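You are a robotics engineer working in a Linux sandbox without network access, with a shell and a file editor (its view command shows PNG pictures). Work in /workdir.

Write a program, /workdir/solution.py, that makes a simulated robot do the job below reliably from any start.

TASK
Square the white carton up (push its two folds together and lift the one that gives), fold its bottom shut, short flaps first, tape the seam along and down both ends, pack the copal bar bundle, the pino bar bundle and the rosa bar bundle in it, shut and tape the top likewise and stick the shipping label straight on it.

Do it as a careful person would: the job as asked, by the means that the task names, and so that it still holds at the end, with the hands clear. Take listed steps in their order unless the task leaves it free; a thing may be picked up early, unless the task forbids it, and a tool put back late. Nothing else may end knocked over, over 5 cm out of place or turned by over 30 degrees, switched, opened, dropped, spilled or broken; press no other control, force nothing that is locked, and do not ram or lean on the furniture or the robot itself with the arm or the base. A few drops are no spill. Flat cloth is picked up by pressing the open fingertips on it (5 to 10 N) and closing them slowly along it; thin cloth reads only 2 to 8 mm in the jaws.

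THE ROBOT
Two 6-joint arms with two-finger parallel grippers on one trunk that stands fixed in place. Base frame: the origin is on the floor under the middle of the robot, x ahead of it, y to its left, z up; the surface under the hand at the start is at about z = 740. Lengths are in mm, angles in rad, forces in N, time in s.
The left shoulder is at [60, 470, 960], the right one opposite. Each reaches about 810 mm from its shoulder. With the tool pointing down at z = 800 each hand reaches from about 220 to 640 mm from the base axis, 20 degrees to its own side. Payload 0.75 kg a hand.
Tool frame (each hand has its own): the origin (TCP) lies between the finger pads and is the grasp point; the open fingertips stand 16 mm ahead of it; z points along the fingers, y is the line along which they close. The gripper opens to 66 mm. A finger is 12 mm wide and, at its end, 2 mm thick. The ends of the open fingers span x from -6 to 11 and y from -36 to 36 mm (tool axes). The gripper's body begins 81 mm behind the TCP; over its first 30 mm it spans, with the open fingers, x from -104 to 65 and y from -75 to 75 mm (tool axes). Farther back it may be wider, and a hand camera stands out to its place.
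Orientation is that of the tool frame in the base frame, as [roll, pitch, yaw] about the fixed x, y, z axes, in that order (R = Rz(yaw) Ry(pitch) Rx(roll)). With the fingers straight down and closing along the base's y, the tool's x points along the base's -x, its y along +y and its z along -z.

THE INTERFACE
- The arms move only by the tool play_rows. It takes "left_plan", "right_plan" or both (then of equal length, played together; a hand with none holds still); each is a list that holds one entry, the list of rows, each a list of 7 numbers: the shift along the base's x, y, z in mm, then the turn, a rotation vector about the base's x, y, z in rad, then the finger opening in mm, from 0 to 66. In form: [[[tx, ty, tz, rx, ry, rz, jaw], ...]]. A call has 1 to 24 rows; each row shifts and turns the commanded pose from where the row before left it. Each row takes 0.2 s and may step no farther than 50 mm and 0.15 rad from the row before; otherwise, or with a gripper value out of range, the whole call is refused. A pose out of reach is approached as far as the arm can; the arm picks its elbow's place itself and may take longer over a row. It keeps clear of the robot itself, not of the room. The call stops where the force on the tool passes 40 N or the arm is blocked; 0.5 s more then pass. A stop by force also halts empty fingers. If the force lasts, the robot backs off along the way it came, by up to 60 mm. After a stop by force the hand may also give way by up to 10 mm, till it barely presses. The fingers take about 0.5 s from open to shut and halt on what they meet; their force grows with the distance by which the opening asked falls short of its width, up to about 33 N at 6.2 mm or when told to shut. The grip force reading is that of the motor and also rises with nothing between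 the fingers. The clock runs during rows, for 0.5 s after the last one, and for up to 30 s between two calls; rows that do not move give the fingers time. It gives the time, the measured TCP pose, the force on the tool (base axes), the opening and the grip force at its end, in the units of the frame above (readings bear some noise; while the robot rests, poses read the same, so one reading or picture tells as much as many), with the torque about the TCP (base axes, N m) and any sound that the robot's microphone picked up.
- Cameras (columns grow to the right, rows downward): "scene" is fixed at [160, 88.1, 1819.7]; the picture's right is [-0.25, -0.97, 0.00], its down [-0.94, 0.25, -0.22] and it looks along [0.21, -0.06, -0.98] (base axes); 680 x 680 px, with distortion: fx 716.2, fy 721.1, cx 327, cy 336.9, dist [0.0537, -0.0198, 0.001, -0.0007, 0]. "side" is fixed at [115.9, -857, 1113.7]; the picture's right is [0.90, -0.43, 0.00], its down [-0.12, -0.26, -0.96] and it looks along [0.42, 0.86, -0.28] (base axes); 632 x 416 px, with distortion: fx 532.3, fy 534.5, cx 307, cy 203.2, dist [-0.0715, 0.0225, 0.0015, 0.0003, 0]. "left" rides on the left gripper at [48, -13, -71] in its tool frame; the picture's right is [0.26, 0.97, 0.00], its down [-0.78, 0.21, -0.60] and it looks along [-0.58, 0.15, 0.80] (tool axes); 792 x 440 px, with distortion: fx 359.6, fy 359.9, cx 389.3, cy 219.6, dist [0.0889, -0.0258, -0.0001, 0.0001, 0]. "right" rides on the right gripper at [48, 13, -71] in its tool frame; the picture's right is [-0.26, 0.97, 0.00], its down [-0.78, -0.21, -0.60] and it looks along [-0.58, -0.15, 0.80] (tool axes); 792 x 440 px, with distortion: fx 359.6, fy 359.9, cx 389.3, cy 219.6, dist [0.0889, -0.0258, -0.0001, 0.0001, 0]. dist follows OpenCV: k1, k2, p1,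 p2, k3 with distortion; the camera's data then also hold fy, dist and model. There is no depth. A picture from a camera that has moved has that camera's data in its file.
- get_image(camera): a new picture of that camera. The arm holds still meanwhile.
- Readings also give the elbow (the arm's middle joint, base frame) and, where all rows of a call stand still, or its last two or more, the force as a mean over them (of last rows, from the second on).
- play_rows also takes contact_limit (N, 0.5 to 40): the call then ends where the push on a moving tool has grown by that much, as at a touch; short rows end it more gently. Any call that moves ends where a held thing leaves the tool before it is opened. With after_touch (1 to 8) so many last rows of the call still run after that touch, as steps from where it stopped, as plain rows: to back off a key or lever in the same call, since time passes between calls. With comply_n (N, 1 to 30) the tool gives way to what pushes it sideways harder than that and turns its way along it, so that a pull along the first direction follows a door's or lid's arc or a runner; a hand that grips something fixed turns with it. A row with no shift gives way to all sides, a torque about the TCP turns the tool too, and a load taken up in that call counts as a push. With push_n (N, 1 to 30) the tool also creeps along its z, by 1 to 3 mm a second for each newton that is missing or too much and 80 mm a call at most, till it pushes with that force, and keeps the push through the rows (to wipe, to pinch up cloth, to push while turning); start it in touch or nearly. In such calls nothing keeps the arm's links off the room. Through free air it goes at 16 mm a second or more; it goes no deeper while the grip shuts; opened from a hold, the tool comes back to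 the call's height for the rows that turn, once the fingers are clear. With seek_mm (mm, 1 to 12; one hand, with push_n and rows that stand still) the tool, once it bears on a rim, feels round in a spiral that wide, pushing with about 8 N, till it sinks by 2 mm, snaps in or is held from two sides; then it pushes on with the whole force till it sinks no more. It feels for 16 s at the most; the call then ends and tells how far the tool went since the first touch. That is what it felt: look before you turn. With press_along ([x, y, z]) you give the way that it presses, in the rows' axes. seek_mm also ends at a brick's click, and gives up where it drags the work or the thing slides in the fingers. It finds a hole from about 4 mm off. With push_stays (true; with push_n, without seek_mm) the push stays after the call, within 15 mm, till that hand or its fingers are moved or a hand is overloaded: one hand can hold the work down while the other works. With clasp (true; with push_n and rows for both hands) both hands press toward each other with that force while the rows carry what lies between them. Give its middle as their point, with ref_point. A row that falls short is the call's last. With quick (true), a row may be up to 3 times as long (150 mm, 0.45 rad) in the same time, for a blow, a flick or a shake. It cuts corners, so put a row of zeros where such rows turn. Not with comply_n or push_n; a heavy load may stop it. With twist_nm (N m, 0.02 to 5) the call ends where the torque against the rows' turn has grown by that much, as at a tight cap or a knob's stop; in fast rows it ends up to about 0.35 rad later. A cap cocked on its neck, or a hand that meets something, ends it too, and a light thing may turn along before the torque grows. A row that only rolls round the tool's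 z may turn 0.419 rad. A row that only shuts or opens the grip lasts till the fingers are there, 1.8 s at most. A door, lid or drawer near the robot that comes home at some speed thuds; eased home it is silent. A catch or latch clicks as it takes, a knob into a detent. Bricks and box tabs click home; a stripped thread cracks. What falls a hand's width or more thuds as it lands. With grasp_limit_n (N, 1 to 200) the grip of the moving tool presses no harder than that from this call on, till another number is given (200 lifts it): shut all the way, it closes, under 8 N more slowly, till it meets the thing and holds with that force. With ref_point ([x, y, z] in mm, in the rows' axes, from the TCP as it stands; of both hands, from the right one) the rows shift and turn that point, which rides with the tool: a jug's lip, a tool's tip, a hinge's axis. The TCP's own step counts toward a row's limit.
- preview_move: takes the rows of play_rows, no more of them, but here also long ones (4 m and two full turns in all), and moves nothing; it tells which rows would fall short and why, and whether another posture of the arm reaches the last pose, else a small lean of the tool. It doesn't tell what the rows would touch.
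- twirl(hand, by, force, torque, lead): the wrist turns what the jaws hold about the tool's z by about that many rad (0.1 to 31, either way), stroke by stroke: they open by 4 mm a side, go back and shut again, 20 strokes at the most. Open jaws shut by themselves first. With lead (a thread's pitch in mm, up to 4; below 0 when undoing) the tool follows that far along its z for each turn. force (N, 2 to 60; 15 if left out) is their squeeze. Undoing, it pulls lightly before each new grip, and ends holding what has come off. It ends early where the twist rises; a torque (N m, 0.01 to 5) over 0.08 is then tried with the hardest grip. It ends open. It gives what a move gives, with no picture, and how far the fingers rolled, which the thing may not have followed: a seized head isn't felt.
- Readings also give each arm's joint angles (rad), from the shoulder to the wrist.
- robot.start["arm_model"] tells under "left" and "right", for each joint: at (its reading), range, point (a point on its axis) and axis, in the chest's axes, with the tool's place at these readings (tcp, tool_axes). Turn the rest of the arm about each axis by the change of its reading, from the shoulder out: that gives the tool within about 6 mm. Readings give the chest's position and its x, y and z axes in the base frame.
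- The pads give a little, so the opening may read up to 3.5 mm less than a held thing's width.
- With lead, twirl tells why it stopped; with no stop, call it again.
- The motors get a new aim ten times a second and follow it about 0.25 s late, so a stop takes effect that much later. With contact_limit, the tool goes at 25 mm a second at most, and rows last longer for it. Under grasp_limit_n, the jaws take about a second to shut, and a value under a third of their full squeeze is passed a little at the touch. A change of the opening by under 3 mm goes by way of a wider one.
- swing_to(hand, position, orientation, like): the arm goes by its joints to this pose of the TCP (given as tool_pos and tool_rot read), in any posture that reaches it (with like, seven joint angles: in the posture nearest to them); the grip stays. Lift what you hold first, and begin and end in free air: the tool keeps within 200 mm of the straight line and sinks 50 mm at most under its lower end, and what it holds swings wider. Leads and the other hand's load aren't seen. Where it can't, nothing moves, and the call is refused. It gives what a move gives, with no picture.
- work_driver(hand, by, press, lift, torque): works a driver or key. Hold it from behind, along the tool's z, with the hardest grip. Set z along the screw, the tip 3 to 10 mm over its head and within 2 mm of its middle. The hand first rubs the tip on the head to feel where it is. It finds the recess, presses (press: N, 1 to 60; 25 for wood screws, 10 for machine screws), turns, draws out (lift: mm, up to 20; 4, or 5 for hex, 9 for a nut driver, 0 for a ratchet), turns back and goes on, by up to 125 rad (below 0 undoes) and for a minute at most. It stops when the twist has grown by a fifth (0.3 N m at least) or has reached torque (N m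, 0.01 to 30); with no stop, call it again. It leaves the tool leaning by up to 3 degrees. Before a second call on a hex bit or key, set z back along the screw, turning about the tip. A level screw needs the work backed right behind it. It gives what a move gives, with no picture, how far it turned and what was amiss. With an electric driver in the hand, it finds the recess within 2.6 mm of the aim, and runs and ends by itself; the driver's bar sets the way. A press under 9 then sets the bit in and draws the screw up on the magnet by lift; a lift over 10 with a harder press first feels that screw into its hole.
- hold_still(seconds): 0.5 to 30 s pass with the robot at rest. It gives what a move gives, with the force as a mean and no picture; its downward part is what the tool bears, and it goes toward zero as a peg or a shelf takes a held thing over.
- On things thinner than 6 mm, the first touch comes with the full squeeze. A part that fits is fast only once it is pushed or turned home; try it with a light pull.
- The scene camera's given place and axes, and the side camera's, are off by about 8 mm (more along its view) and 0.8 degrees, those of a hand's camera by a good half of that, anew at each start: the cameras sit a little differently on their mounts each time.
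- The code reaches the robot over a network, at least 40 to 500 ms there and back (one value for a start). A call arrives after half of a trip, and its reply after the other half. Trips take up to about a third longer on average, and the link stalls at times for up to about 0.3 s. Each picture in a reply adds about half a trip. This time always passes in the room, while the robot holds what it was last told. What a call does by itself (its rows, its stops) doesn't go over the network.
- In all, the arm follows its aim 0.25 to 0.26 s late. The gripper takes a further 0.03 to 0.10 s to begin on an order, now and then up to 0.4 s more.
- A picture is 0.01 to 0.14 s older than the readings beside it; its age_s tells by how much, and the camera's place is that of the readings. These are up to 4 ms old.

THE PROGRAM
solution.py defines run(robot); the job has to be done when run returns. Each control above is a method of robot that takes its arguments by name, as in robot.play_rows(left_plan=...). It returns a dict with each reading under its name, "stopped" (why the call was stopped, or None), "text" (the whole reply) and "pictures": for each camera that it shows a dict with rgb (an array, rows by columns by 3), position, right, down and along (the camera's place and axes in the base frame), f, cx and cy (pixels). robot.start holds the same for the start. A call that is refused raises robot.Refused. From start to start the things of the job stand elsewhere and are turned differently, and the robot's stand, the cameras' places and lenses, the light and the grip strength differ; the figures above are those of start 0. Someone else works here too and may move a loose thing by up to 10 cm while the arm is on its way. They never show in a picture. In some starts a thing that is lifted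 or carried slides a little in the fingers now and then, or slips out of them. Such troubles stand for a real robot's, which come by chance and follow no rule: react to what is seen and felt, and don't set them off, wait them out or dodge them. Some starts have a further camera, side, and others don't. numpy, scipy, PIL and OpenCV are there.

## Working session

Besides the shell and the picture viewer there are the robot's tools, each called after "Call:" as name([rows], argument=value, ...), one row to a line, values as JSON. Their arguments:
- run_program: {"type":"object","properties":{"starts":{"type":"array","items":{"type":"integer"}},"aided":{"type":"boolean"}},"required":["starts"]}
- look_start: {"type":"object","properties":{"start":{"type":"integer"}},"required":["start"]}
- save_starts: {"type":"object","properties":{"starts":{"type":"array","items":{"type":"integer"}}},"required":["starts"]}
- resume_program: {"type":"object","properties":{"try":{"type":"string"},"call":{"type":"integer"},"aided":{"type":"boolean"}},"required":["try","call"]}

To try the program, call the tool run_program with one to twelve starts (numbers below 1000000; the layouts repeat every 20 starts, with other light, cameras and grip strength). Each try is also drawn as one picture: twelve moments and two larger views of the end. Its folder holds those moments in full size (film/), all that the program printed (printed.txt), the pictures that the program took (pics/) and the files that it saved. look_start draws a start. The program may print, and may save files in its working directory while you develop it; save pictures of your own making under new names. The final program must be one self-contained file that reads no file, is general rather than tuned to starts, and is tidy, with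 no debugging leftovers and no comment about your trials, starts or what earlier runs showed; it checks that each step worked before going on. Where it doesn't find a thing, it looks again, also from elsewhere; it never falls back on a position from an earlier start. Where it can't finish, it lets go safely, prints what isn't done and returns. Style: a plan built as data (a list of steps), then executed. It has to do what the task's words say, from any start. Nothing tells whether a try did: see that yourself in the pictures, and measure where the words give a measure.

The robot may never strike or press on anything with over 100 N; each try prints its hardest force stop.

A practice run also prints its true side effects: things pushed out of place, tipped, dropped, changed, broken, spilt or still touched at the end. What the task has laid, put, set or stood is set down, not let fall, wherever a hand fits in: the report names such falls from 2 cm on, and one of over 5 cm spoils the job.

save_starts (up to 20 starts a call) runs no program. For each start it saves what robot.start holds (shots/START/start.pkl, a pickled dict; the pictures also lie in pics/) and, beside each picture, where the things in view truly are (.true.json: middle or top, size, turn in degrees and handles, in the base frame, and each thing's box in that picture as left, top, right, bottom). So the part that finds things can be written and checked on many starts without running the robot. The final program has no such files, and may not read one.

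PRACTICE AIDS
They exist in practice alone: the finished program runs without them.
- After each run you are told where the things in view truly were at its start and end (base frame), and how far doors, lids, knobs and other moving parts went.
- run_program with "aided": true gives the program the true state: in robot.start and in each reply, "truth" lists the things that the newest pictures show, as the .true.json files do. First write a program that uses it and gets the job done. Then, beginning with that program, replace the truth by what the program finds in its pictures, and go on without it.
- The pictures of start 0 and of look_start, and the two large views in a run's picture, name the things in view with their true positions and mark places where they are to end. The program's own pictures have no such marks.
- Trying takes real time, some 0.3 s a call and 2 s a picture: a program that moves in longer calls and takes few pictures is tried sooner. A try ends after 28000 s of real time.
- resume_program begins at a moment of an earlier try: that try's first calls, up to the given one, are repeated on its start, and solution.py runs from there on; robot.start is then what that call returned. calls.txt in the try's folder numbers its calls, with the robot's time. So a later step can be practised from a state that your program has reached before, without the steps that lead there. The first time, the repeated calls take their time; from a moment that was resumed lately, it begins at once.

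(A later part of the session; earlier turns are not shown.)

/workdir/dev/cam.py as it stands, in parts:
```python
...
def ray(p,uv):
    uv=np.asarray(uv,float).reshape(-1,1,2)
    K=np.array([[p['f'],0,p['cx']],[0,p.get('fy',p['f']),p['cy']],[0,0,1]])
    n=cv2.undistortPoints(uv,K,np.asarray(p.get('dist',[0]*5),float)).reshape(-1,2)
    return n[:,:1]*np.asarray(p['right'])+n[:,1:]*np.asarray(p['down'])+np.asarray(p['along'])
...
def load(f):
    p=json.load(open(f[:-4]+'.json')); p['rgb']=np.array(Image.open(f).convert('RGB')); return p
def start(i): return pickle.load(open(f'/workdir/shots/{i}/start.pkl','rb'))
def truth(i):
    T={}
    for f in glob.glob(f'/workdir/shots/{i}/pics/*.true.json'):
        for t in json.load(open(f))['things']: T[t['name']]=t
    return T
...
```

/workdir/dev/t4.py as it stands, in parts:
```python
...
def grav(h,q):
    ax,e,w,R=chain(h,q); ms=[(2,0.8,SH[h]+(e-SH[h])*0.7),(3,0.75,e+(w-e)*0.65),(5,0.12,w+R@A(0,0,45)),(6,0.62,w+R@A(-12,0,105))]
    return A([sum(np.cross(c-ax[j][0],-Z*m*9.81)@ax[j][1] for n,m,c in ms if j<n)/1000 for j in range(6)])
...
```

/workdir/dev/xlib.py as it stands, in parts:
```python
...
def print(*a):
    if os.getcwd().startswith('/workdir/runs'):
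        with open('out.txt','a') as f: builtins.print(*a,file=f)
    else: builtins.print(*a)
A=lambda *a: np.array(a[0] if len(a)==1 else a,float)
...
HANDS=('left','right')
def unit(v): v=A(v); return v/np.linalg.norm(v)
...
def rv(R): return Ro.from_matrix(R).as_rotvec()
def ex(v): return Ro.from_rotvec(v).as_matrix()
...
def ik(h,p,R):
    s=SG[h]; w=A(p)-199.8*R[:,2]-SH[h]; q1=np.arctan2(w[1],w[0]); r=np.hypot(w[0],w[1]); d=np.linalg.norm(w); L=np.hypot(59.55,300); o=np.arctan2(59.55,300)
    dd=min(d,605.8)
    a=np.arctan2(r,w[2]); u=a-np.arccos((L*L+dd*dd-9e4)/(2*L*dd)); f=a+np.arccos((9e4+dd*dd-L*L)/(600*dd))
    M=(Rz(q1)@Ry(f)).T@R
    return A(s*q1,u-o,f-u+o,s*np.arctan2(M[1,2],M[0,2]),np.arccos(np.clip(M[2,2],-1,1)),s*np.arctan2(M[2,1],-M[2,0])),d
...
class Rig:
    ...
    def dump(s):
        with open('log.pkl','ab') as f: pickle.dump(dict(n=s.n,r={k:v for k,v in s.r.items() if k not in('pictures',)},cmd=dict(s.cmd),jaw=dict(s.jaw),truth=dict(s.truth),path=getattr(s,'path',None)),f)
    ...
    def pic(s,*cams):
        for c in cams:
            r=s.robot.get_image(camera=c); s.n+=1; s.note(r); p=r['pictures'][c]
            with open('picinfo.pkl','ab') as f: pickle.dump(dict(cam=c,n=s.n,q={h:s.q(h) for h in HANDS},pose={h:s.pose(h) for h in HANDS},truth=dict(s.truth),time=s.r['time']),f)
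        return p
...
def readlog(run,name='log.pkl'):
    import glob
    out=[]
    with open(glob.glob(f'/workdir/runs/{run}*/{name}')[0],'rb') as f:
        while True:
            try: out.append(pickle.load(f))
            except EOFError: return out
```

```bash
cd /workdir/dev; cat cam.py; cat mk.sh dry.py show.py; cat t4.py; cat e14.py
```

```text
import numpy as np, cv2, json, pickle, glob
from PIL import Image
def project(p, P):
    P=np.asarray(P,float)
    d=P-np.asarray(p['position'])
    z=d@np.asarray(p['along']); x=d@np.asarray(p['right'])/z; y=d@np.asarray(p['down'])/z
    k1,k2,p1,p2,k3=p.get('dist',[0]*5)
    r2=x*x+y*y; r2=np.minimum(r2,2.5); s=1+k1*r2+k2*r2*r2+k3*r2**3
    xd=x*s+2*p1*x*y+p2*(r2+2*x*x); yd=y*s+p1*(r2+2*y*y)+2*p2*x*y
    uv=np.stack([p['cx']+p['f']*xd,p['cy']+p.get('fy',p['f'])*yd],-1)
    uv[z<1]=-1e4
    return uv
def ray(p,uv):
    uv=np.asarray(uv,float).reshape(-1,1,2)
    K=np.array([[p['f'],0,p['cx']],[0,p.get('fy',p['f']),p['cy']],[0,0,1]])
    n=cv2.undistortPoints(uv,K,np.asarray(p.get('dist',[0]*5),float)).reshape(-1,2)
    return n[:,:1]*np.asarray(p['right'])+n[:,1:]*np.asarray(p['down'])+np.asarray(p['along'])
def hit(p,uv,z):
    d=ray(p,uv); o=np.asarray(p['position'])
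    return o+d*((z-o[2])/d[:,2:])
def ortho(p,z=740,x=(120,800),y=(-700,500),s=1):
    xs=np.arange(x[1],x[0],-s); ys=np.arange(y[1],y[0],-s)
    P=np.stack(np.broadcast_arrays(xs[:,None],ys[None,:],z),-1)
    uv=project(p,P).astype(np.float32)
    return cv2.remap(p['rgb'],uv[...,0],uv[...,1],cv2.INTER_CUBIC)
def load(f):
    p=json.load(open(f[:-4]+'.json')); p['rgb']=np.array(Image.open(f).convert('RGB')); return p
def start(i): return pickle.load(open(f'/workdir/shots/{i}/start.pkl','rb'))
def truth(i):
    T={}
    for f in glob.glob(f'/workdir/shots/{i}/pics/*.true.json'):
        for t in json.load(open(f))['things']: T[t['name']]=t
    return T
def grid(ims,cols,out,q=88):
    h=max(i.shape[0] for i in ims); w=max(i.shape[1] for i in ims)
    rows=(len(ims)+cols-1)//cols
    W=np.zeros((rows*h,cols*w,3),np.uint8)
    for k,i in enumerate(ims):
        if i.ndim==2: i=np.stack([i]*3,-1)
        W[(k//cols)*h:(k//cols)*h+i.shape[0],(k%cols)*w:(k%cols)*w+i.shape[1]]=i
    Image.fromarray(W).save(out,quality=q)
#!/bin/bash
cd /workdir/dev; cat xlib.py "$@" > ../solution.py; python3 -m py_compile ../solution.py; date
import sys,os; sys.path.insert(0,'/workdir'); sys.path.insert(0,'/workdir/dev')
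import solution as S, cam, numpy as np
os.makedirs('/tmp/dry',exist_ok=True); os.chdir('/tmp/dry')
class Fake:
    class Refused(Exception): pass
    def __init__(s,a,t=None):
        if len(a)>=3:
            L=S.readlog(a); e=L[-1] if t is None else min(L,key=lambda e:abs(e['r']['time']-float(t))); s.start=dict(e['r']); s.start['truth']=list(e['truth'].values()); s.cmd=dict(e['cmd'])
        else:
            s.start=cam.start(int(a)); s.start['truth']=list(cam.truth(int(a)).values()); s.start.pop('arm_model')
            s.cmd={h:(S.A(s.start[h+'_tool_pos']),S.Ro.from_euler('xyz',s.start[h+'_tool_rot']).as_matrix()) for h in S.HANDS}
        s.r=dict(s.start)
    def out(s):
        for h in S.HANDS:
            s.r[h+'_tool_pos']=s.cmd[h][0]; s.r[h+'_tool_rot']=S.Ro.from_matrix(s.cmd[h][1]).as_euler('xyz'); q=S.ik(h,*s.cmd[h])[0]; s.r[h+'_joint angles']=[q[0],q[1],0,*q[2:]]
            s.r[h+'_gripper_width']=q.round(1)
        return dict(s.r)
    def play_rows(s,**k):
        for h in S.HANDS:
            for r in k.get(h+'_plan',[[]])[0]:
                m=3 if k.get('quick') else 1
                assert np.linalg.norm(r[:3])<=50*m and np.linalg.norm(r[3:6])<=0.15*m and 0<=r[6]<=66,r
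                s.cmd[h]=(s.cmd[h][0]+r[:3],S.ex(r[3:6])@s.cmd[h][1]); n=len(k[h+'_plan'][0])
        s.r['time']+=n*.2+.9
        return s.out()
    def swing_to(s,hand,position,orientation,like=None):
        s.cmd[hand]=(S.A(position),S.Ro.from_euler('xyz',orientation).as_matrix()); s.r['time']+=3; return s.out()
    def hold_still(s,seconds): return s.out()
    def get_image(s,camera): return {'pictures':{camera:None},'truth':s.r['truth']}
S.Rig.thing=lambda *a:None; S.Rig.carton=lambda *a:None
S.run(Fake(*sys.argv[1:]))
import sys
from cam import *
# show.py run cols scale [filters...]
run=glob.glob(f'/workdir/runs/{sys.argv[1]}*')[0]; cols=int(sys.argv[2]); sc=float(sys.argv[3]); flt=sys.argv[4:]
fs=[f for f in sorted(glob.glob(run+'/pics/*.png')) if '/000_' not in f and (not flt or any(x in f.split('/')[-1] for x in flt))]
if flt and flt[0]=='film': fs=sorted(glob.glob(run+'/film/*.png'))
ims=[]
for f in fs:
    im=cv2.resize(np.array(Image.open(f).convert('RGB')),None,fx=sc,fy=sc,interpolation=cv2.INTER_AREA if sc<1 else cv2.INTER_CUBIC)
    im=(255*(im/255.)**0.8).astype(np.uint8)
    cv2.putText(im,f.split('/')[-1][:-4],(4,16),0,0.5,(255,255,0),1); ims.append(im)
grid(ims,cols,'/workdir/v/a.jpg'); print(len(ims))
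from xlib import *
import sys
np.set_printoptions(precision=2)
def chain(h,q):
    s=SG[h]; out=[]; p=SH[h]; out.append((p,s*Z)); R=Rz(s*q[0]); out.append((p,R[:,1])); R=R@Ry(q[1]); p=p+R@A(59.55,0,300); out.append((p,R[:,1])); R=R@Ry(q[2]); e=p
    p=p+R@A(0,0,300); out.append((p,s*R[:,2])); R=R@Rz(s*q[3]); out.append((p,R[:,1])); R=R@Ry(q[4]); out.append((p,s*R[:,2])); R=R@Rz(s*q[5])
    return out,e,p,R
def grav(h,q):
    ax,e,w,R=chain(h,q); ms=[(2,0.8,SH[h]+(e-SH[h])*0.7),(3,0.75,e+(w-e)*0.65),(5,0.12,w+R@A(0,0,45)),(6,0.62,w+R@A(-12,0,105))]
    return A([sum(np.cross(c-ax[j][0],-Z*m*9.81)@ax[j][1] for n,m,c in ms if j<n)/1000 for j in range(6)])
def data(run,h):
    D=[]; L=readlog(run); 
    for e in L:
        if not e['path'] or h not in e['path'] or 'left_mean force' in e['r'] and D and np.allclose(D[-1][0],ik(h,*e['cmd'][h])[0]): continue
        Q=A([ik(h,p,R)[0] for p,R,j in e['path'][h]]); 
        if np.abs(Q[-1]-Q[0]).max()<1e-6: continue
        q=A(e['r'][h+'_joint angles'])[[0,1,3,4,5,6]]
        D.append((Q[-1],Q[-1]-Q[0],q-Q[-1],grav(h,q),A(e['r'][h+'_wrist_force']),A(e['r'][h+'_ft_torque'])))
    return D
if __name__=='__main__':
  for run in sys.argv[1:]:
    for h in HANDS:
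        D=data(run,h); Q,d,e,G,F,T=map(A,zip(*D)); print(run,h,len(D))
        for j in range(6):
            m=np.abs(d[:,j])>0.03; s=np.sign(d[m,j])
            M=np.stack([-s,-s*np.abs(G[m,j]),G[m,j],s*0+1],1); c=np.linalg.solve(M.T@M+1e-3*np.eye(4),M.T@e[m,j]*1000)
            print('  j',j+1,'dead,loadfric,sag,off',c,'rms',np.std(M@c-e[m,j]*1000).round(1),'raw',np.std(e[:,j]*1000).round(1),'G',G[:,j].min().round(1),G[:,j].max().round(1))
def jline(g,h,q1):
    q0=ik(h,*g.cmd[h])[0]
    for n in range(3,60):
        P=[fk(h,q0+(q1-q0)*t) for t in np.arange(0,n+1)/n]
        if all(np.linalg.norm(a[0]-b[0])<45 and np.linalg.norm(rv(a[1]@b[1].T))<0.145 for a,b in zip(P,P[1:])): break
    return [(p,R,66) for p,R in P[1:]]
def run(robot):
    g=Rig(robot); g.quiet=True; rs=np.random.RandomState(5)
    c=A(g.truth['white carton']['centre'])
    def sample(h,look):
        s=-SG[h]
        while True:
            p=A(rs.uniform(280,420),s*rs.uniform(90,330)-50,rs.uniform(900,1050))
            t=rs.uniform(0,55 if look else 90); a=np.radians(rs.uniform(-70,70) if t>25 else rs.uniform(-180,180))
            z=np.sin(np.radians(t))*A(np.sin(a),-s*np.cos(a),0)-Z*np.cos(np.radians(t))
            R=frame(z,np.cross(z,-X))@Rz(rs.uniform(-1.8,1.8)); q,d=ik(h,p,R)
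            if d>585 or q[1]>1.1 or q[2]>2.7 or not 0.35<q[4]<2.05 or abs(q[3])>2.2 or abs(q[5])>2.9: continue
            if (p-200*R[:,2])[0]<230 and (p-200*R[:,2])[2]<960: continue
            if np.linalg.norm(rv(R@g.cmd[h][1].T))>1.5: continue
            e=R.T@unit(c+[100,0,30]-p-R@[48,0,-71])
            if look and e@unit([-0.42,0.11*s,0.9])<0.9: continue
            return q
    for i in range(24):
        look=i<16; Q={h:sample(h,look) for h in HANDS}
        g.play('go',**{h:jline(g,h,Q[h]) for h in HANDS})
        if look: g.pic('left','right')
        if i in (3,8) or i>=18: g.pic('scene','side')
        if i%2==0:
            g.play('wig',**{h:jline(g,h,Q[h]+rs.choice([-1,1],6)*[0.05,0.07,0.07,0.1,0.1,0.1]) for h in HANDS})
        if i%6==0: g.hold(1)
```

View /workdir/start0/pics/000_scene.png

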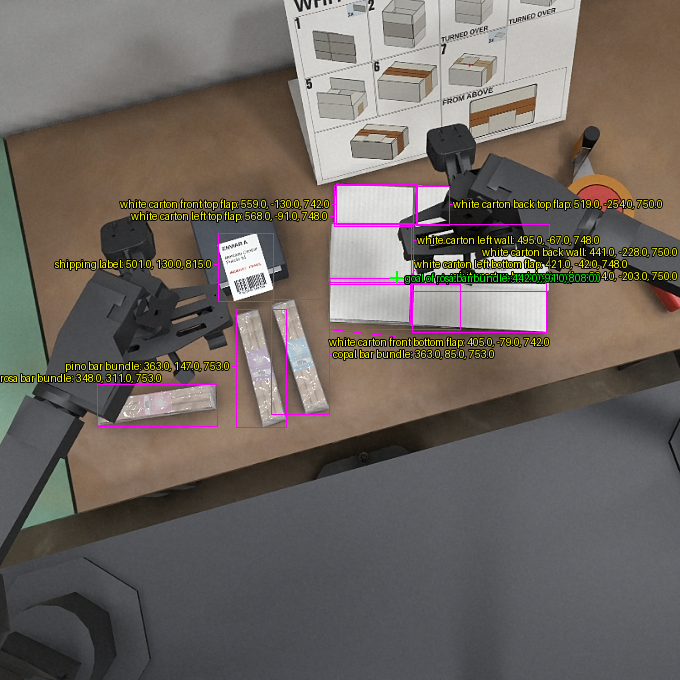

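View /workdir/start0/pics/000_side.png

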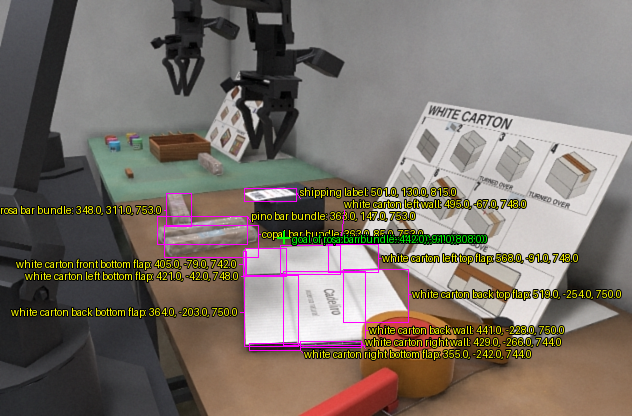

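```bash
cd /workdir/dev; cat e10.py e11.py e12.py e13.py; ls ../runs; python3 - <<'E'
import cam,json
T=cam.truth(0)
for k,v in T.items(): print(json.dumps(v))
E
```

```text
def run(robot):
    g=Rig(robot)
    def fr():
        c=g.truth['white carton']; a=np.radians(c['yaw']); u=A(np.cos(a),np.sin(a),0); v=np.cross(Z,u); o=A(c['centre']); o[2]=740; return o,u,v
    o,u,v=fr()
    t=np.radians(33); RL=frame(u*np.sin(t)-Z*np.cos(t),-u); t=np.radians(42); RR=frame(-u*np.sin(t)-Z*np.cos(t),-u)
    L=lambda x,z,y=-5,j=0:(o+u*x+v*y+Z*z-16*RL[:,2],RL,j)
    Rr=lambda x,z,y=-15:(o+u*x+v*y+Z*z-16*RR[:,2],RR,0)
    g.go('over',left=[L(-116,100),L(-116,20),L(-116,-6)+(4,),2],right=[Rr(250,100),Rr(250,20),Rr(250,-14)+(4,),2])
    for zc in (-8,-11):
        g.go(f'set{zc}',right=[Rr(245,30),Rr(245,zc)+(4,),1],left=[L(-108,-5)],v=20)
        g.go('in',right=[Rr(225,zc),Rr(200,zc+3,-22),1],left=[L(-108,-5)+(5,),L(-88,-5,-12)],v=6); g.carton()
        g.pic('right')
        g.go('up',right=[Rr(198,zc+25,-22),2],v=6); g.carton()
        if g.truth['left wall']['now']>4: break
        g.go('out',right=[Rr(200,zc,-22),Rr(245,zc+5)],left=[3,L(-108,-5)],v=10)
    g.pic('left')
def run(robot):
    g=Rig(robot); g.restore('015')
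    def fr():
        c=g.truth['white carton']; a=np.radians(c['yaw']); u=A(np.cos(a),np.sin(a),0); v=np.cross(Z,u); o=A(c['centre']); o[2]=740; return o,u,v
    o,u,v=fr(); RL=g.cmd['left'][1]; RR=g.cmd['right'][1]
    Rr=lambda x,z,y=-15:(o+u*x+v*y+Z*z-16*RR[:,2],RR,0)
    arc=lambda a,d:Rr(105+130*np.cos(np.radians(a))-d,4+130*np.sin(np.radians(a)))
    for a,d in ((15,18),(30,10),(50,6),(72,6)):
        g.go(f'arc{a}',right=[arc(a,d)],v=7); g.carton()
    g.go('off',right=[arc(72,-40),2],v=7); g.carton(); g.pic('side')
    g.go('off',left=[(g.cmd['left'][0]+Z*120-u*100,)]); g.carton()
    a=g.truth['left wall']['now']
    if a<50: return
    o,u,v=fr()
    for b in (a,90,105):
        g.go(f'arc{b}',right=[(arc(b,0)[0]-Z*20,)],v=7); g.carton()
    g.go('off',right=[arc(90,-50),2],v=7); g.carton()
    o,u,v=fr(); a=g.truth['left wall']['now']
    xr=105+65*np.cos(np.radians(a))
    g.go('flap',right=[Rr(xr+40,55,-100),Rr(xr-25,55,-95)],v=9); g.carton()
    g.go('off',right=[Rr(xr+50,55,-100),Rr(xr+50,170,-100)]); g.carton()
    o,u,v=fr(); a=g.truth['left wall']['now']; H=4+130*np.sin(np.radians(a)); xr=130*np.cos(np.radians(a)); RR=framex(-Z,-v)
    g.go('top',right=[Rr(xr,170,-100),Rr(xr,H+10,-100)])
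    for b in (20,45,70):
        g.go(f'top{b}',right=[Rr(xr,H-8-52*np.sin(np.radians(b)),-48-52*np.cos(np.radians(b)))],v=7); g.carton()
    g.go('off',right=[Rr(xr,170,-100),2]); g.pic('side','right'); g.carton()
def run(robot):
    g=Rig(robot); g.restore('016')
    def fr():
        c=g.truth['white carton']; a=np.radians(c['yaw']); u=A(np.cos(a),np.sin(a),0); v=np.cross(Z,u); o=A(c['centre']); o[2]=740; return o,u,v
    o,u,v=fr(); RL=g.cmd['left'][1]; RR=g.cmd['right'][1]
    Rr=lambda x,z,y=-15:(o+u*x+v*y+Z*z-16*RR[:,2],RR,0)
    arc=lambda a,d,e=0:Rr(105+130*np.cos(np.radians(a))-d,4+130*np.sin(np.radians(a))-e)
    g.go('a85',right=[arc(85,4,18)],v=7); g.carton()
    g.go('off',left=[(g.cmd['left'][0]+Z*30-u*30,),(g.cmd['left'][0]+Z*160-u*130,)]); g.carton()
    o,u,v=fr()
    for a in (100,115,130,145):
        g.go(f'arc{a}',right=[arc(a,0,20)],v=8); g.carton()
    g.pic('side')
    for a in (130,115,100,85,70):
        g.go(f'arc{a}',right=[arc(a,0,-2),1],v=8); g.carton()
    g.go('off',right=[arc(60,-40),2],v=7); g.carton(); g.pic('side','scene')
def run(robot):
    g=Rig(robot); g.restore('017')
    c=g.truth['white carton']; a=np.radians(c['yaw']); u=A(np.cos(a),np.sin(a),0); v=np.cross(Z,u); o=A(c['centre']); o[2]=740
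    t=np.radians(35); RL=framex(u*np.cos(t)-Z*np.sin(t),-Z); t=np.radians(15); RR=framex(-u*np.cos(t)-Z*np.sin(t),-Z)
    L=lambda x,z:(o+u*x+Z*z-16*RL[:,2],RL,0)
    def Rr(x,z,a=0):
        R=rot(u,-a)@RR; return (o+u*x+Z*z-16*R[:,2],R,56)
    g.go('near',left=[L(-135,170),L(-125,62)],right=[Rr(170,140),Rr(130,62)])
    g.go('clasp',left=[L(-104,66)+(5,)],right=[Rr(102,66)+(5,)]); g.carton()
    g.go('lift',left=[L(-104,160)],right=[Rr(102,162)],v=20); g.carton()
    g.go('roll',right=[Rr(102,162,a) for a in (30,60,90)]); g.carton(); g.pic('side')
    g.go('down',left=[L(-104,108)],right=[Rr(102,104,90)],v=12); g.carton()
    g.go('off',left=[L(-135,108),L(-200,260)],right=[Rr(150,106,90),Rr(170,260,90)]); g.pic('scene'); g.carton()
    c=g.truth['left wall']; d=g.truth['right wall']; o=(A(c['centre'])+A(d['centre']))/2; o[2]=740; u=unit((A(d['centre'])-A(c['centre']))*[1,1,0]); v=np.cross(Z,u); print(o,u,c,d)
    def F(s,h,t):
        t=np.radians(t); R=frame(u*np.sin(t)-Z*np.cos(t),-u); return (o+u*(109-s)+Z*(157+h-7)-16*R[:,2],R,0)
    g.go('pre',right=[F(-30,110,25),F(-14,54,25)]); g.carton()
    g.go('f22',right=[F(8,44,25)],v=6); g.carton()
    g.go('f45',right=[F(26,26,20)],v=6); g.carton()
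    g.go('f90',right=[F(36,4,0)],v=6); g.carton()
    g.go('rel',right=[F(30,60,0),1],v=12); g.carton()
    g.go('f135',right=[F(36,4,0),F(38,-34,0),1],v=8); g.carton(); g.pic('right','side')
    g.go('rel',right=[F(36,60,0),1],v=12); g.carton()
002_start0
003_start2
003_start4
004_start4
005_start4
006_start4
007_start4
008_start2
009_start2
010_start2
011_start17
012_start2
013_start2
014_start2
015_start2
016_start2
017_start2
018_start2
019_start12
019_start2
{"name": "white carton", "centre": [482.0, -105.0, 742.0], "size": [210.0, 96.0, 4.0], "yaw": -108.0, "tilt": 0, "foot_top_z": [740.0, 743.0], "box": [-7, -13, 165, 89]}
{"name": "copal bar bundle", "centre": [363.0, 85.0, 753.0], "size": [34.0, 175.0, 25.0], "yaw": -87.0, "tilt": 0, "foot_top_z": [740.0, 765.0], "box": [219, -6, 274, 90]}
{"name": "white carton inside", "top": [442.0, -91.0, 808.0], "size": [198.0, 118.0], "yaw": -108.0}
{"name": "pino bar bundle", "centre": [363.0, 147.0, 753.0], "size": [34.0, 175.0, 25.0], "yaw": -90.0, "tilt": 0, "foot_top_z": [740.0, 765.0], "box": [285, -4, 351, 122]}
{"name": "rosa bar bundle", "centre": [348.0, 311.0, 753.0], "size": [34.0, 175.0, 25.0], "yaw": 173.0, "tilt": 0, "foot_top_z": [740.0, 765.0], "box": [409, -8, 609, 123]}
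{"name": "shipping label", "centre": [501.0, 130.0, 815.0], "size": [60.0, 90.0, 0.0], "yaw": -88.0, "tilt": 0, "foot_top_z": [814.0, 816.0], "box": [226, 137, 302, 230]}
{"name": "white carton back bottom flap", "centre": [364.0, -203.0, 750.0], "handles": [[330.0, -227.0, 750.0]], "moves": "turns", "axis": [-0.31, -0.95, 0.0], "pivot": [396.0, -213.0, 750.0], "now": 0.0, "shut_open": [90.0, 0.0]}
{"name": "white carton front bottom flap", "centre": [405.0, -79.0, 742.0], "handles": [[392.0, -39.0, 742.0]], "moves": "turns", "axis": [0.31, 0.95, 0.0], "pivot": [436.0, -90.0, 742.0], "now": 0.0, "shut_open": [90.0, 0.0], "box": [135, -9, 184, 82]}
{"name": "white carton left bottom flap", "centre": [421.0, -42.0, 748.0], "handles": [[391.0, -54.0, 749.0]], "moves": "turns", "axis": [-0.31, -0.95, 0.03], "pivot": [453.0, -53.0, 748.0], "now": 0.0, "shut_open": [90.0, 0.0], "box": [-6, -13, 180, 87]}
{"name": "white carton back wall", "centre": [441.0, -228.0, 750.0], "moves": "turns", "axis": [-0.95, 0.31, 0.0], "pivot": [408.0, -328.0, 748.0], "now": 178.0, "shut_open": [90.0, 0.0], "box": [-29, -13, -6, 84]}
{"name": "white carton left wall", "centre": [495.0, -67.0, 748.0], "moves": "turns", "axis": [-0.95, 0.31, 0.0], "pivot": [474.0, -128.0, 748.0], "now": 2.0, "shut_open": [90.0, 0.0], "box": [-20, -13, 162, 89]}
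{"name": "white carton right bottom flap", "centre": [355.0, -242.0, 744.0], "handles": [[338.0, -215.0, 743.0]], "moves": "turns", "axis": [0.31, 0.95, -0.03], "pivot": [387.0, -252.0, 744.0], "now": -0.0, "shut_open": [90.0, 0.0]}
{"name": "white carton right wall", "centre": [429.0, -266.0, 744.0], "moves": "turns", "axis": [-0.95, 0.31, 0.0], "pivot": [449.0, -204.0, 743.0], "now": 2.0, "shut_open": [90.0, 0.0]}
{"name": "white carton back top flap", "centre": [519.0, -254.0, 750.0], "handles": [[542.0, -261.0, 750.0]], "moves": "turns", "axis": [0.31, 0.95, 0.0], "pivot": [487.0, -243.0, 750.0], "now": 0.0, "shut_open": [90.0, 0.0], "box": [-27, 79, -21, 85]}
{"name": "white carton front top flap", "centre": [559.0, -130.0, 742.0], "handles": [[583.0, -138.0, 742.0]], "moves": "turns", "axis": [-0.31, -0.95, 0.0], "pivot": [528.0, -120.0, 742.0], "now": 0.0, "shut_open": [90.0, 0.0]}
{"name": "white carton left top flap", "centre": [568.0, -91.0, 748.0], "handles": [[592.0, -99.0, 748.0]], "moves": "turns", "axis": [0.31, 0.95, -0.03], "pivot": [537.0, -80.0, 748.0], "now": 0.0, "shut_open": [90.0, 0.0]}
```

```bash
cd /workdir/dev; cat > t5.py <<'E'
from t4 import *
from scipy.optimize import least_squares
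def data2(run,h):
    D=[]; L=readlog(run)
    for e in L:
        if not e['path'] or h not in e['path']: continue
        if D and np.allclose(D[-1][0][-1][0],e['path'][h][-1][0]): continue
        D.append((e['path'][h],A(e['r'][h+'_joint angles'])[[0,1,3,4,5,6]],A(e['r'][h+'_wrist_force']),A(e['r'][h+'_ft_torque']),A(e['r'][h+'_tool_pos']),Ro.from_euler('xyz',e['r'][h+'_tool_rot']).as_matrix()))
    return D
for run in sys.argv[1:]:
  for h in HANDS:
    D=data2(run,h); q=A([d[1] for d in D]); G=A([grav(h,x) for x in q])
    qm=A([ik(h,d[4],d[5])[0] for d in D])
    Qp=[A([ik(h,p,R)[0] for p,R,j in d[0]]) for d in D]
    def res(x,show=False):
        dp,dr=x[:3],x[3:6]/1000; dead=x[6:12]/1000; lf=x[12:18]/1000; sag=x[18:24]/1000
        out=[]; b=np.zeros(6); last=Qp[0][0]
        for d,Q,g,qq in zip(D,Qp,G,qm):
            w=np.abs(dead+lf*np.abs(g))
            for c in Q: b=np.clip(b-(c-last),-w,w); last=c
            p,R,_=d[0][-1]; qc=ik(h,p+dp,R@ex(dr))[0]
            out.append((qq-(qc+b+sag*g))*1000)
        out=A(out)
        return out if show else np.r_[out.ravel(),0.05*x[:6],0.1*x[12:]]
    x0=np.r_[np.zeros(6),[3,15,8,5,5,5],np.zeros(12)]
    x=least_squares(res,x0,loss='soft_l1',f_scale=2).x
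    print(run,h,'dp',x[:3],'dr',x[3:6],'\n dead',x[6:12],'\n lf',x[12:18],'\n sag',x[18:],'\n rms',res(x,1).std(0),'med',np.median(np.abs(res(x,1)),0),'G',np.abs(G).mean(0))
E
python3 t5.py 019_start2 019_start12; python3 -c "
import cam
for i in (2,12):
    s=cam.start(i); print([s[h+k] for h in ('left','right') for k in ('_tool_pos','_tool_rot')])"
```

```text
019_start2 left dp [ 0.3  -0.88  7.33] dr [  8.17 -16.76  -1.99] 
 dead [ 2.95 14.08 -0.24  3.85  8.52  4.64] 
 lf [ 0.    0.82  2.9   5.85 -9.52 -0.86] 
 sag [ -0.     3.28   1.75  10.34   2.74 -21.84] 
 rms [3.87 4.61 6.65 5.14 5.61 5.51] med [2.09 2.88 2.93 2.88 4.41 3.08] G [0.   5.28 3.39 0.32 0.19 0.03]
019_start2 right dp [-0.06 -0.21  9.57] dr [-18.95 -14.16   0.49] 
 dead [ 3.29 13.86 10.02  3.6   5.43  5.12] 
 lf [ -0.     0.79  -0.77   0.23   3.19 -17.98] 
 sag [ 0.    3.6   1.44 13.41  5.43  5.44] 
 rms [2.28 3.29 5.19 3.11 3.54 4.44] med [1.43 1.94 1.83 1.45 2.05 2.26] G [0.   4.72 3.31 0.27 0.22 0.02]
019_start12 left dp [ 0.73  0.15 11.98] dr [ 21.15 -14.58   1.54] 
 dead [ 2.96 20.18 14.5   6.31  3.35  7.24] 
 lf [ 0.   -0.51 -1.54 -4.6   5.59 -7.89] 
 sag [-0.    3.02  1.73  9.57  7.24 71.37] 
 rms [2.5  4.53 5.36 4.23 3.78 4.66] med [1.83 3.06 3.22 2.3  2.76 2.17] G [0.   5.01 3.31 0.35 0.2  0.04]
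019_start12 right dp [-0.52 -0.13  6.36] dr [ -8.57 -16.6    0.25] 
 dead [ 4.3   8.69 -6.96  3.15  6.57  3.69] 
 lf [ -0.     1.53   3.96  -1.98 -11.57  -0.91] 
 sag [-0.    2.97  2.12 17.15  7.84 24.85] 
 rms [5.09 3.44 4.43 6.2  4.37 8.74] med [2.61 2.19 2.96 2.02 3.54 3.56] G [0.   4.13 3.44 0.22 0.25 0.03]
[[411.5, 269.8, 1019.3], [3.137, -0.009, -3.142], [340.6, -95.6, 978.2], [-3.131, -0.007, -3.14]]
[[349.8, 52.1, 979.3], [3.127, -0.009, 3.14], [404.8, -309.6, 1073.4], [-3.136, -0.01, -3.14]]
```

```bash
cd /workdir/dev; python3 show.py 019_start2 4 0.5 right; ls ../runs/019_start2/pics | head -12; cat ../runs/019_start2/pics/002_left.json
```

```text
16
000_left.json
000_left.png
000_right.json
000_right.png
000_scene.json
000_scene.png
000_side.json
000_side.png
002_left.json
002_left.png
003_right.json
003_right.png
{"position": [262.5, 309.6, 973.2], "right": [0.1204, 0.6236, -0.7724], "down": [0.8161, 0.3809, 0.4347], "along": [0.5653, -0.6827, -0.463], "f": 359.6, "cx": 389.3, "cy": 219.6, "fy": 359.9, "dist": [0.0889, -0.0258, -0.0001, 0.0001, 0], "model": "radial", "age_s": 0.023}
```

View /workdir/v/a.jpg

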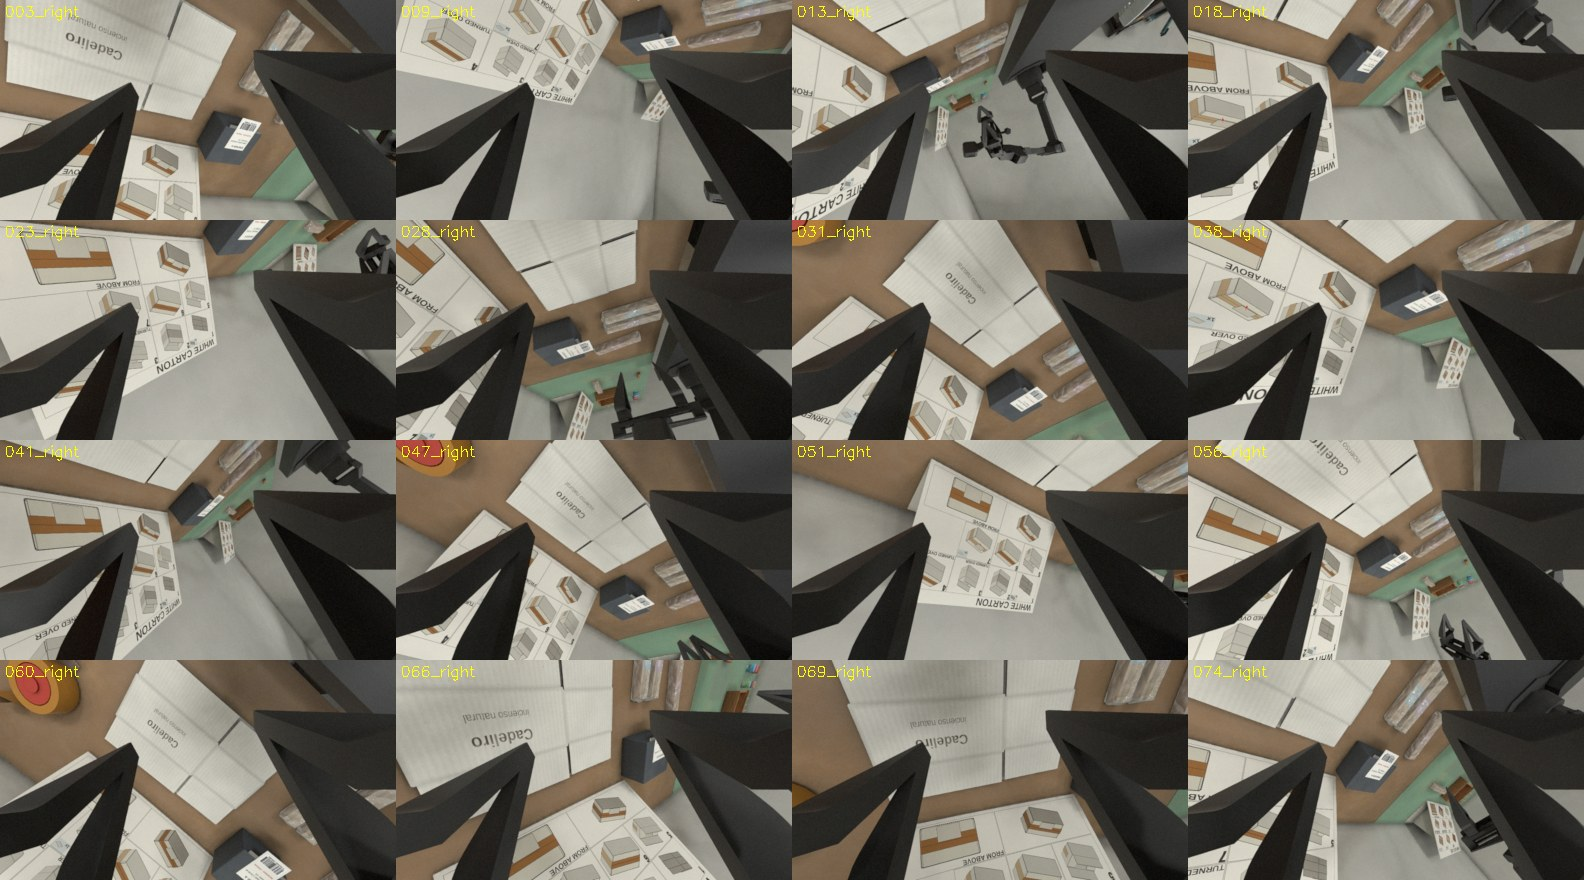

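```bash
cd /workdir/dev; cat > ba.py <<'E'
from t4 import *
import cam, cv2, glob
from scipy.optimize import least_squares
import scipy.sparse as sp
from scipy.sparse.linalg import spsolve
run=glob.glob(f'/workdir/runs/{sys.argv[1]}*')[0]
fs=[f for f in sorted(glob.glob(run+'/pics/*.png')) if '/000_' not in f]; info=readlog(sys.argv[1],'picinfo.pkl')
P=[dict(cam.load(f),info=i,cam=i['cam']) for f,i in zip(fs,info)]
V=[p for p in P if p['cam'] in HANDS]
for c in('scene','side'):
    S=[p for p in P if p['cam']==c]
    if S: V.append(dict(S[0],rgb=np.percentile([p['rgb'] for p in S],70,axis=0).astype(np.uint8)))
mask={h:cv2.erode((np.percentile([p['rgb'].mean(2) for p in V if p['cam']==h],80,axis=0)>80).astype(np.uint8),np.ones((13,13))) for h in HANDS}
sift=cv2.SIFT_create(contrastThreshold=0.015)
for p in V:
    g=cv2.resize(cv2.cvtColor(p['rgb'],cv2.COLOR_RGB2GRAY),None,fx=2,fy=2,interpolation=cv2.INTER_CUBIC)
    k,d=sift.detectAndCompute(g,cv2.resize(mask[p['cam']],None,fx=2,fy=2) if p['cam'] in mask else None)
    uv=(A([x.pt for x in k])-0.25+0.5)/2-0.5; p['R']=np.stack([p['right'],p['down'],p['along']],1); u,_,w=np.linalg.svd(p['R']); p['R']=u@w
    p['n']=(cam.ray(p,uv)@p['R'])[:,:2]; p['d']=np.sqrt(d/d.sum(1,keepdims=True)); p['uv']=uv
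par={}
def find(a):
    while par.setdefault(a,a)!=a: a=par[a]
    return a
bf=cv2.BFMatcher()
for i,a in enumerate(V):
    for j,b in enumerate(V[:i]):
        m=np.array([(x.queryIdx,x.trainIdx) for x,y in bf.knnMatch(a['d'],b['d'],k=2) if x.distance<0.75*y.distance]).reshape(-1,2)
        if len(m)<15: continue
        ra=np.c_[a['n'][m[:,0]],np.ones(len(m))]@a['R'].T; rb=np.c_[b['n'][m[:,1]],np.ones(len(m))]@b['R'].T
        E,ok=cv2.findEssentialMat(a['n'][m[:,0]],b['n'][m[:,1]],np.eye(3),cv2.RANSAC,0.999,1/400)
        if ok is None or ok.sum()<15: continue
        for x,y in m[ok.ravel()>0]: par[find((i,x))]=find((j,y))
tr={}
for a in par: tr.setdefault(find(a),[]).append(a)
obs=[]; X3=[]
for t in tr.values():
    if len({i for i,_ in t})<len(t) or len(t)<3: continue
    M=np.zeros((3,3)); b=np.zeros(3)
    for i,k in t:
        d=unit(V[i]['R']@np.r_[V[i]['n'][k],1]); N=np.eye(3)-0.995*np.outer(d,d); M+=N; b+=N@(A(V[i]['position'])+d*350)
    x=np.linalg.solve(M,b)
    if min((x-V[i]['position'])@V[i]['R'][:,2] for i,_ in t)<60: continue
    obs+=[(i,len(X3),*V[i]['n'][k]) for i,k in t]; X3.append(x)
obs=A(obs); X3=A(X3); ci=obs[:,0].astype(int); pi=obs[:,1].astype(int); C=A([p['position'] for p in V]); R=A([p['R'] for p in V]); f=A([p['f'] for p in V]); C0=C.copy(); R0=R.copy(); n=len(V)
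print(len(X3),'pts',np.bincount(ci))
def skew(v): z=v[:,0]*0; return np.stack([np.stack([z,-v[:,2],v[:,1]],1),np.stack([v[:,2],z,-v[:,0]],1),np.stack([-v[:,1],v[:,0],z],1)],1)
for it in range(60):
    d=X3[pi]-C[ci]; c=np.einsum('nij,ni->nj',R[ci],d); c[:,2]=np.maximum(c[:,2],20); r=(c[:,:2]/c[:,2:]-obs[:,2:])*f[ci,None]
    Jc=np.zeros((len(c),2,3)); Jc[:,0,0]=Jc[:,1,1]=1/c[:,2]; Jc[:,:,2]=-c[:,:2]/c[:,2:]**2; Jc*=f[ci,None,None]
    JX=Jc@R[ci].transpose(0,2,1); JJ=np.concatenate([-JX,JX@skew(d),JX],2)
    s=max(0.6,30*0.85**it); w=1/np.sqrt(1+(r**2).sum(1)/s**2)/s
    cols=np.concatenate([ci[:,None]*6+np.arange(6),6*n+pi[:,None]*3+np.arange(3)],1)
    J=sp.csr_matrix(((JJ*w[:,None,None]).ravel(),(np.repeat(np.arange(2*len(c)),9),np.repeat(cols,2,0).ravel())),shape=(2*len(c),6*n+3*len(X3)))
    W=np.r_[np.tile([1/8]*3+[1/0.05]*3,n),np.zeros(3*len(X3))]**2; e=np.r_[np.c_[C-C0,Ro.from_matrix(R@R0.transpose(0,2,1)).as_rotvec()].ravel(),np.zeros(3*len(X3))]
    H=(J.T@J+sp.diags(W+1e-5)).tocsc(); dx=-spsolve(H,J.T@(r*w[:,None]).ravel()+W*e)
    dc=dx[:6*n].reshape(n,6); C+=dc[:,:3]; R=Ro.from_rotvec(dc[:,3:]).as_matrix()@R; X3+=np.clip(dx[6*n:].reshape(-1,3),-40,40)
er=np.linalg.norm(r,axis=1); print('med',np.median(er),(er<1).mean())
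for i,p in enumerate(V): print(p['cam'],((ci==i)&(er<1)).sum(),(C[i]-C0[i]).round(1),np.degrees(rv(R[i]@R0[i].T)).round(1))
pickle.dump(dict(V=[{k:v for k,v in p.items() if k not in('d',)} for p in V],C=C,R=R,X=X3,obs=obs,er=er),open(f'/tmp/ba_{sys.argv[1]}.pkl','wb'))
E
time python3 ba.py 019_start2; python3 ba.py 019_start12 | head -4
```

```text
2112 pts [309 242 522 462 248 238 229 372 426 444 124 263 267 288 324 394 277 303 452 324  67 440 397 387 502 204 211 411 341 308 174 249 470 381]
med 0.2528688222801209 0.8887782805429865
left 280 [-1.4 -0.5 -5.6] [ 1.5 -1.8 -1.3]
right 217 [ 2.9 -2.   3.7] [1.7 2.4 2. ]
left 475 [ 0.1  2.2 -1.4] [ 0.5 -1.3 -2.1]
right 425 [-0.7  4.6  0.9] [2.1 0.3 1.8]
left 223 [-5.1  1.  -7.6] [ 0.8 -2.  -1.2]
right 219 [0.7 4.  4.1] [ 4.9 -0.2  0.8]
left 202 [-5.7  0.7 -6.8] [ 1.  -1.9 -1.3]
right 332 [1.7 1.3 3.8] [3.4 0.2 1.6]
left 371 [-4.4 -1.3 -7.9] [ 1.  -1.9 -1.1]
right 409 [1.1 1.7 4.1] [ 2.5 -0.1  1.1]
left 111 [ 1.9 -2.  -3. ] [-0.2 -0.9 -2.1]
right 232 [-0.5  1.8  2.1] [2.7 2.3 1.9]
left 241 [ 1.7 -6.4 -1.7] [ 1.  -2.1 -0.8]
right 263 [0.5 2.  1.5] [2.2 3.1 1.7]
left 292 [ 1.3  1.6 -3.4] [-0.1 -0.9 -1.9]
right 349 [-1.  -0.1  1.4] [1.  1.8 1.2]
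left 242 [ 3.5 -1.9 -2. ] [ 0.9 -2.  -1.5]
right 252 [1.7 4.2 4.9] [ 4.3 -1.   0.5]
left 397 [ 1.3  0.5 -0.7] [ 0.6 -1.7 -1.9]
right 285 [-0.5  1.9  1. ] [0.8 3.1 1.6]
left 51 [-0.3 -5.3 -2.7] [ 0.7 -1.9 -1.3]
right 392 [-1.3  3.3 -0.1] [1.7 1.9 1.7]
left 346 [ 0.5 -2.1 -6.2] [ 0.7 -1.7 -1.3]
right 353 [0.1 3.8 2.4] [3.4 1.3 1.7]
left 458 [0.5 1.8 0.9] [ 0.7 -1.  -2.2]
right 182 [ 3.8 -1.5  3.1] [0.2 3.8 1.5]
left 183 [-1.3 -2.1 -6.4] [ 0.1 -1.6 -1.5]
right 369 [ 3.  -0.2  5.3] [3.6 0.3 0.8]
left 311 [-3.3  0.3 -7. ] [ 0.5 -2.  -1.3]
right 277 [ 1.7 -1.1  4.4] [1.7 2.2 1.3]
left 147 [ 1.8 -5.  -2. ] [ 0.3 -1.9 -1.5]
right 213 [ 2.3 -0.9  4. ] [2.7 1.6 2. ]
scene 410 [-0.2 -4.9 20.3] [ 0.8 -0.4 -0.3]
side 312 [-6.4  0.7 -3.5] [ 0.4  0.3 -0.1]
2594 pts [366 317 218 684  89 586 216 691 242 480 336 852 474 405 408 494 156 484 325 663 297 129 227 673 180 296 273 505 294 610 337 272 511 429]
med 0.2056710258228204 0.9269176714254013
left 336 [-4.6  3.5 -5.9] [ 2.4  0.5 -1.2]
right 302 [ 1.1 -0.5  2.7] [ 3.1 -0.2 -1.9]
real	1m57.950s
user	2m6.746s
sys	0m3.798s
```

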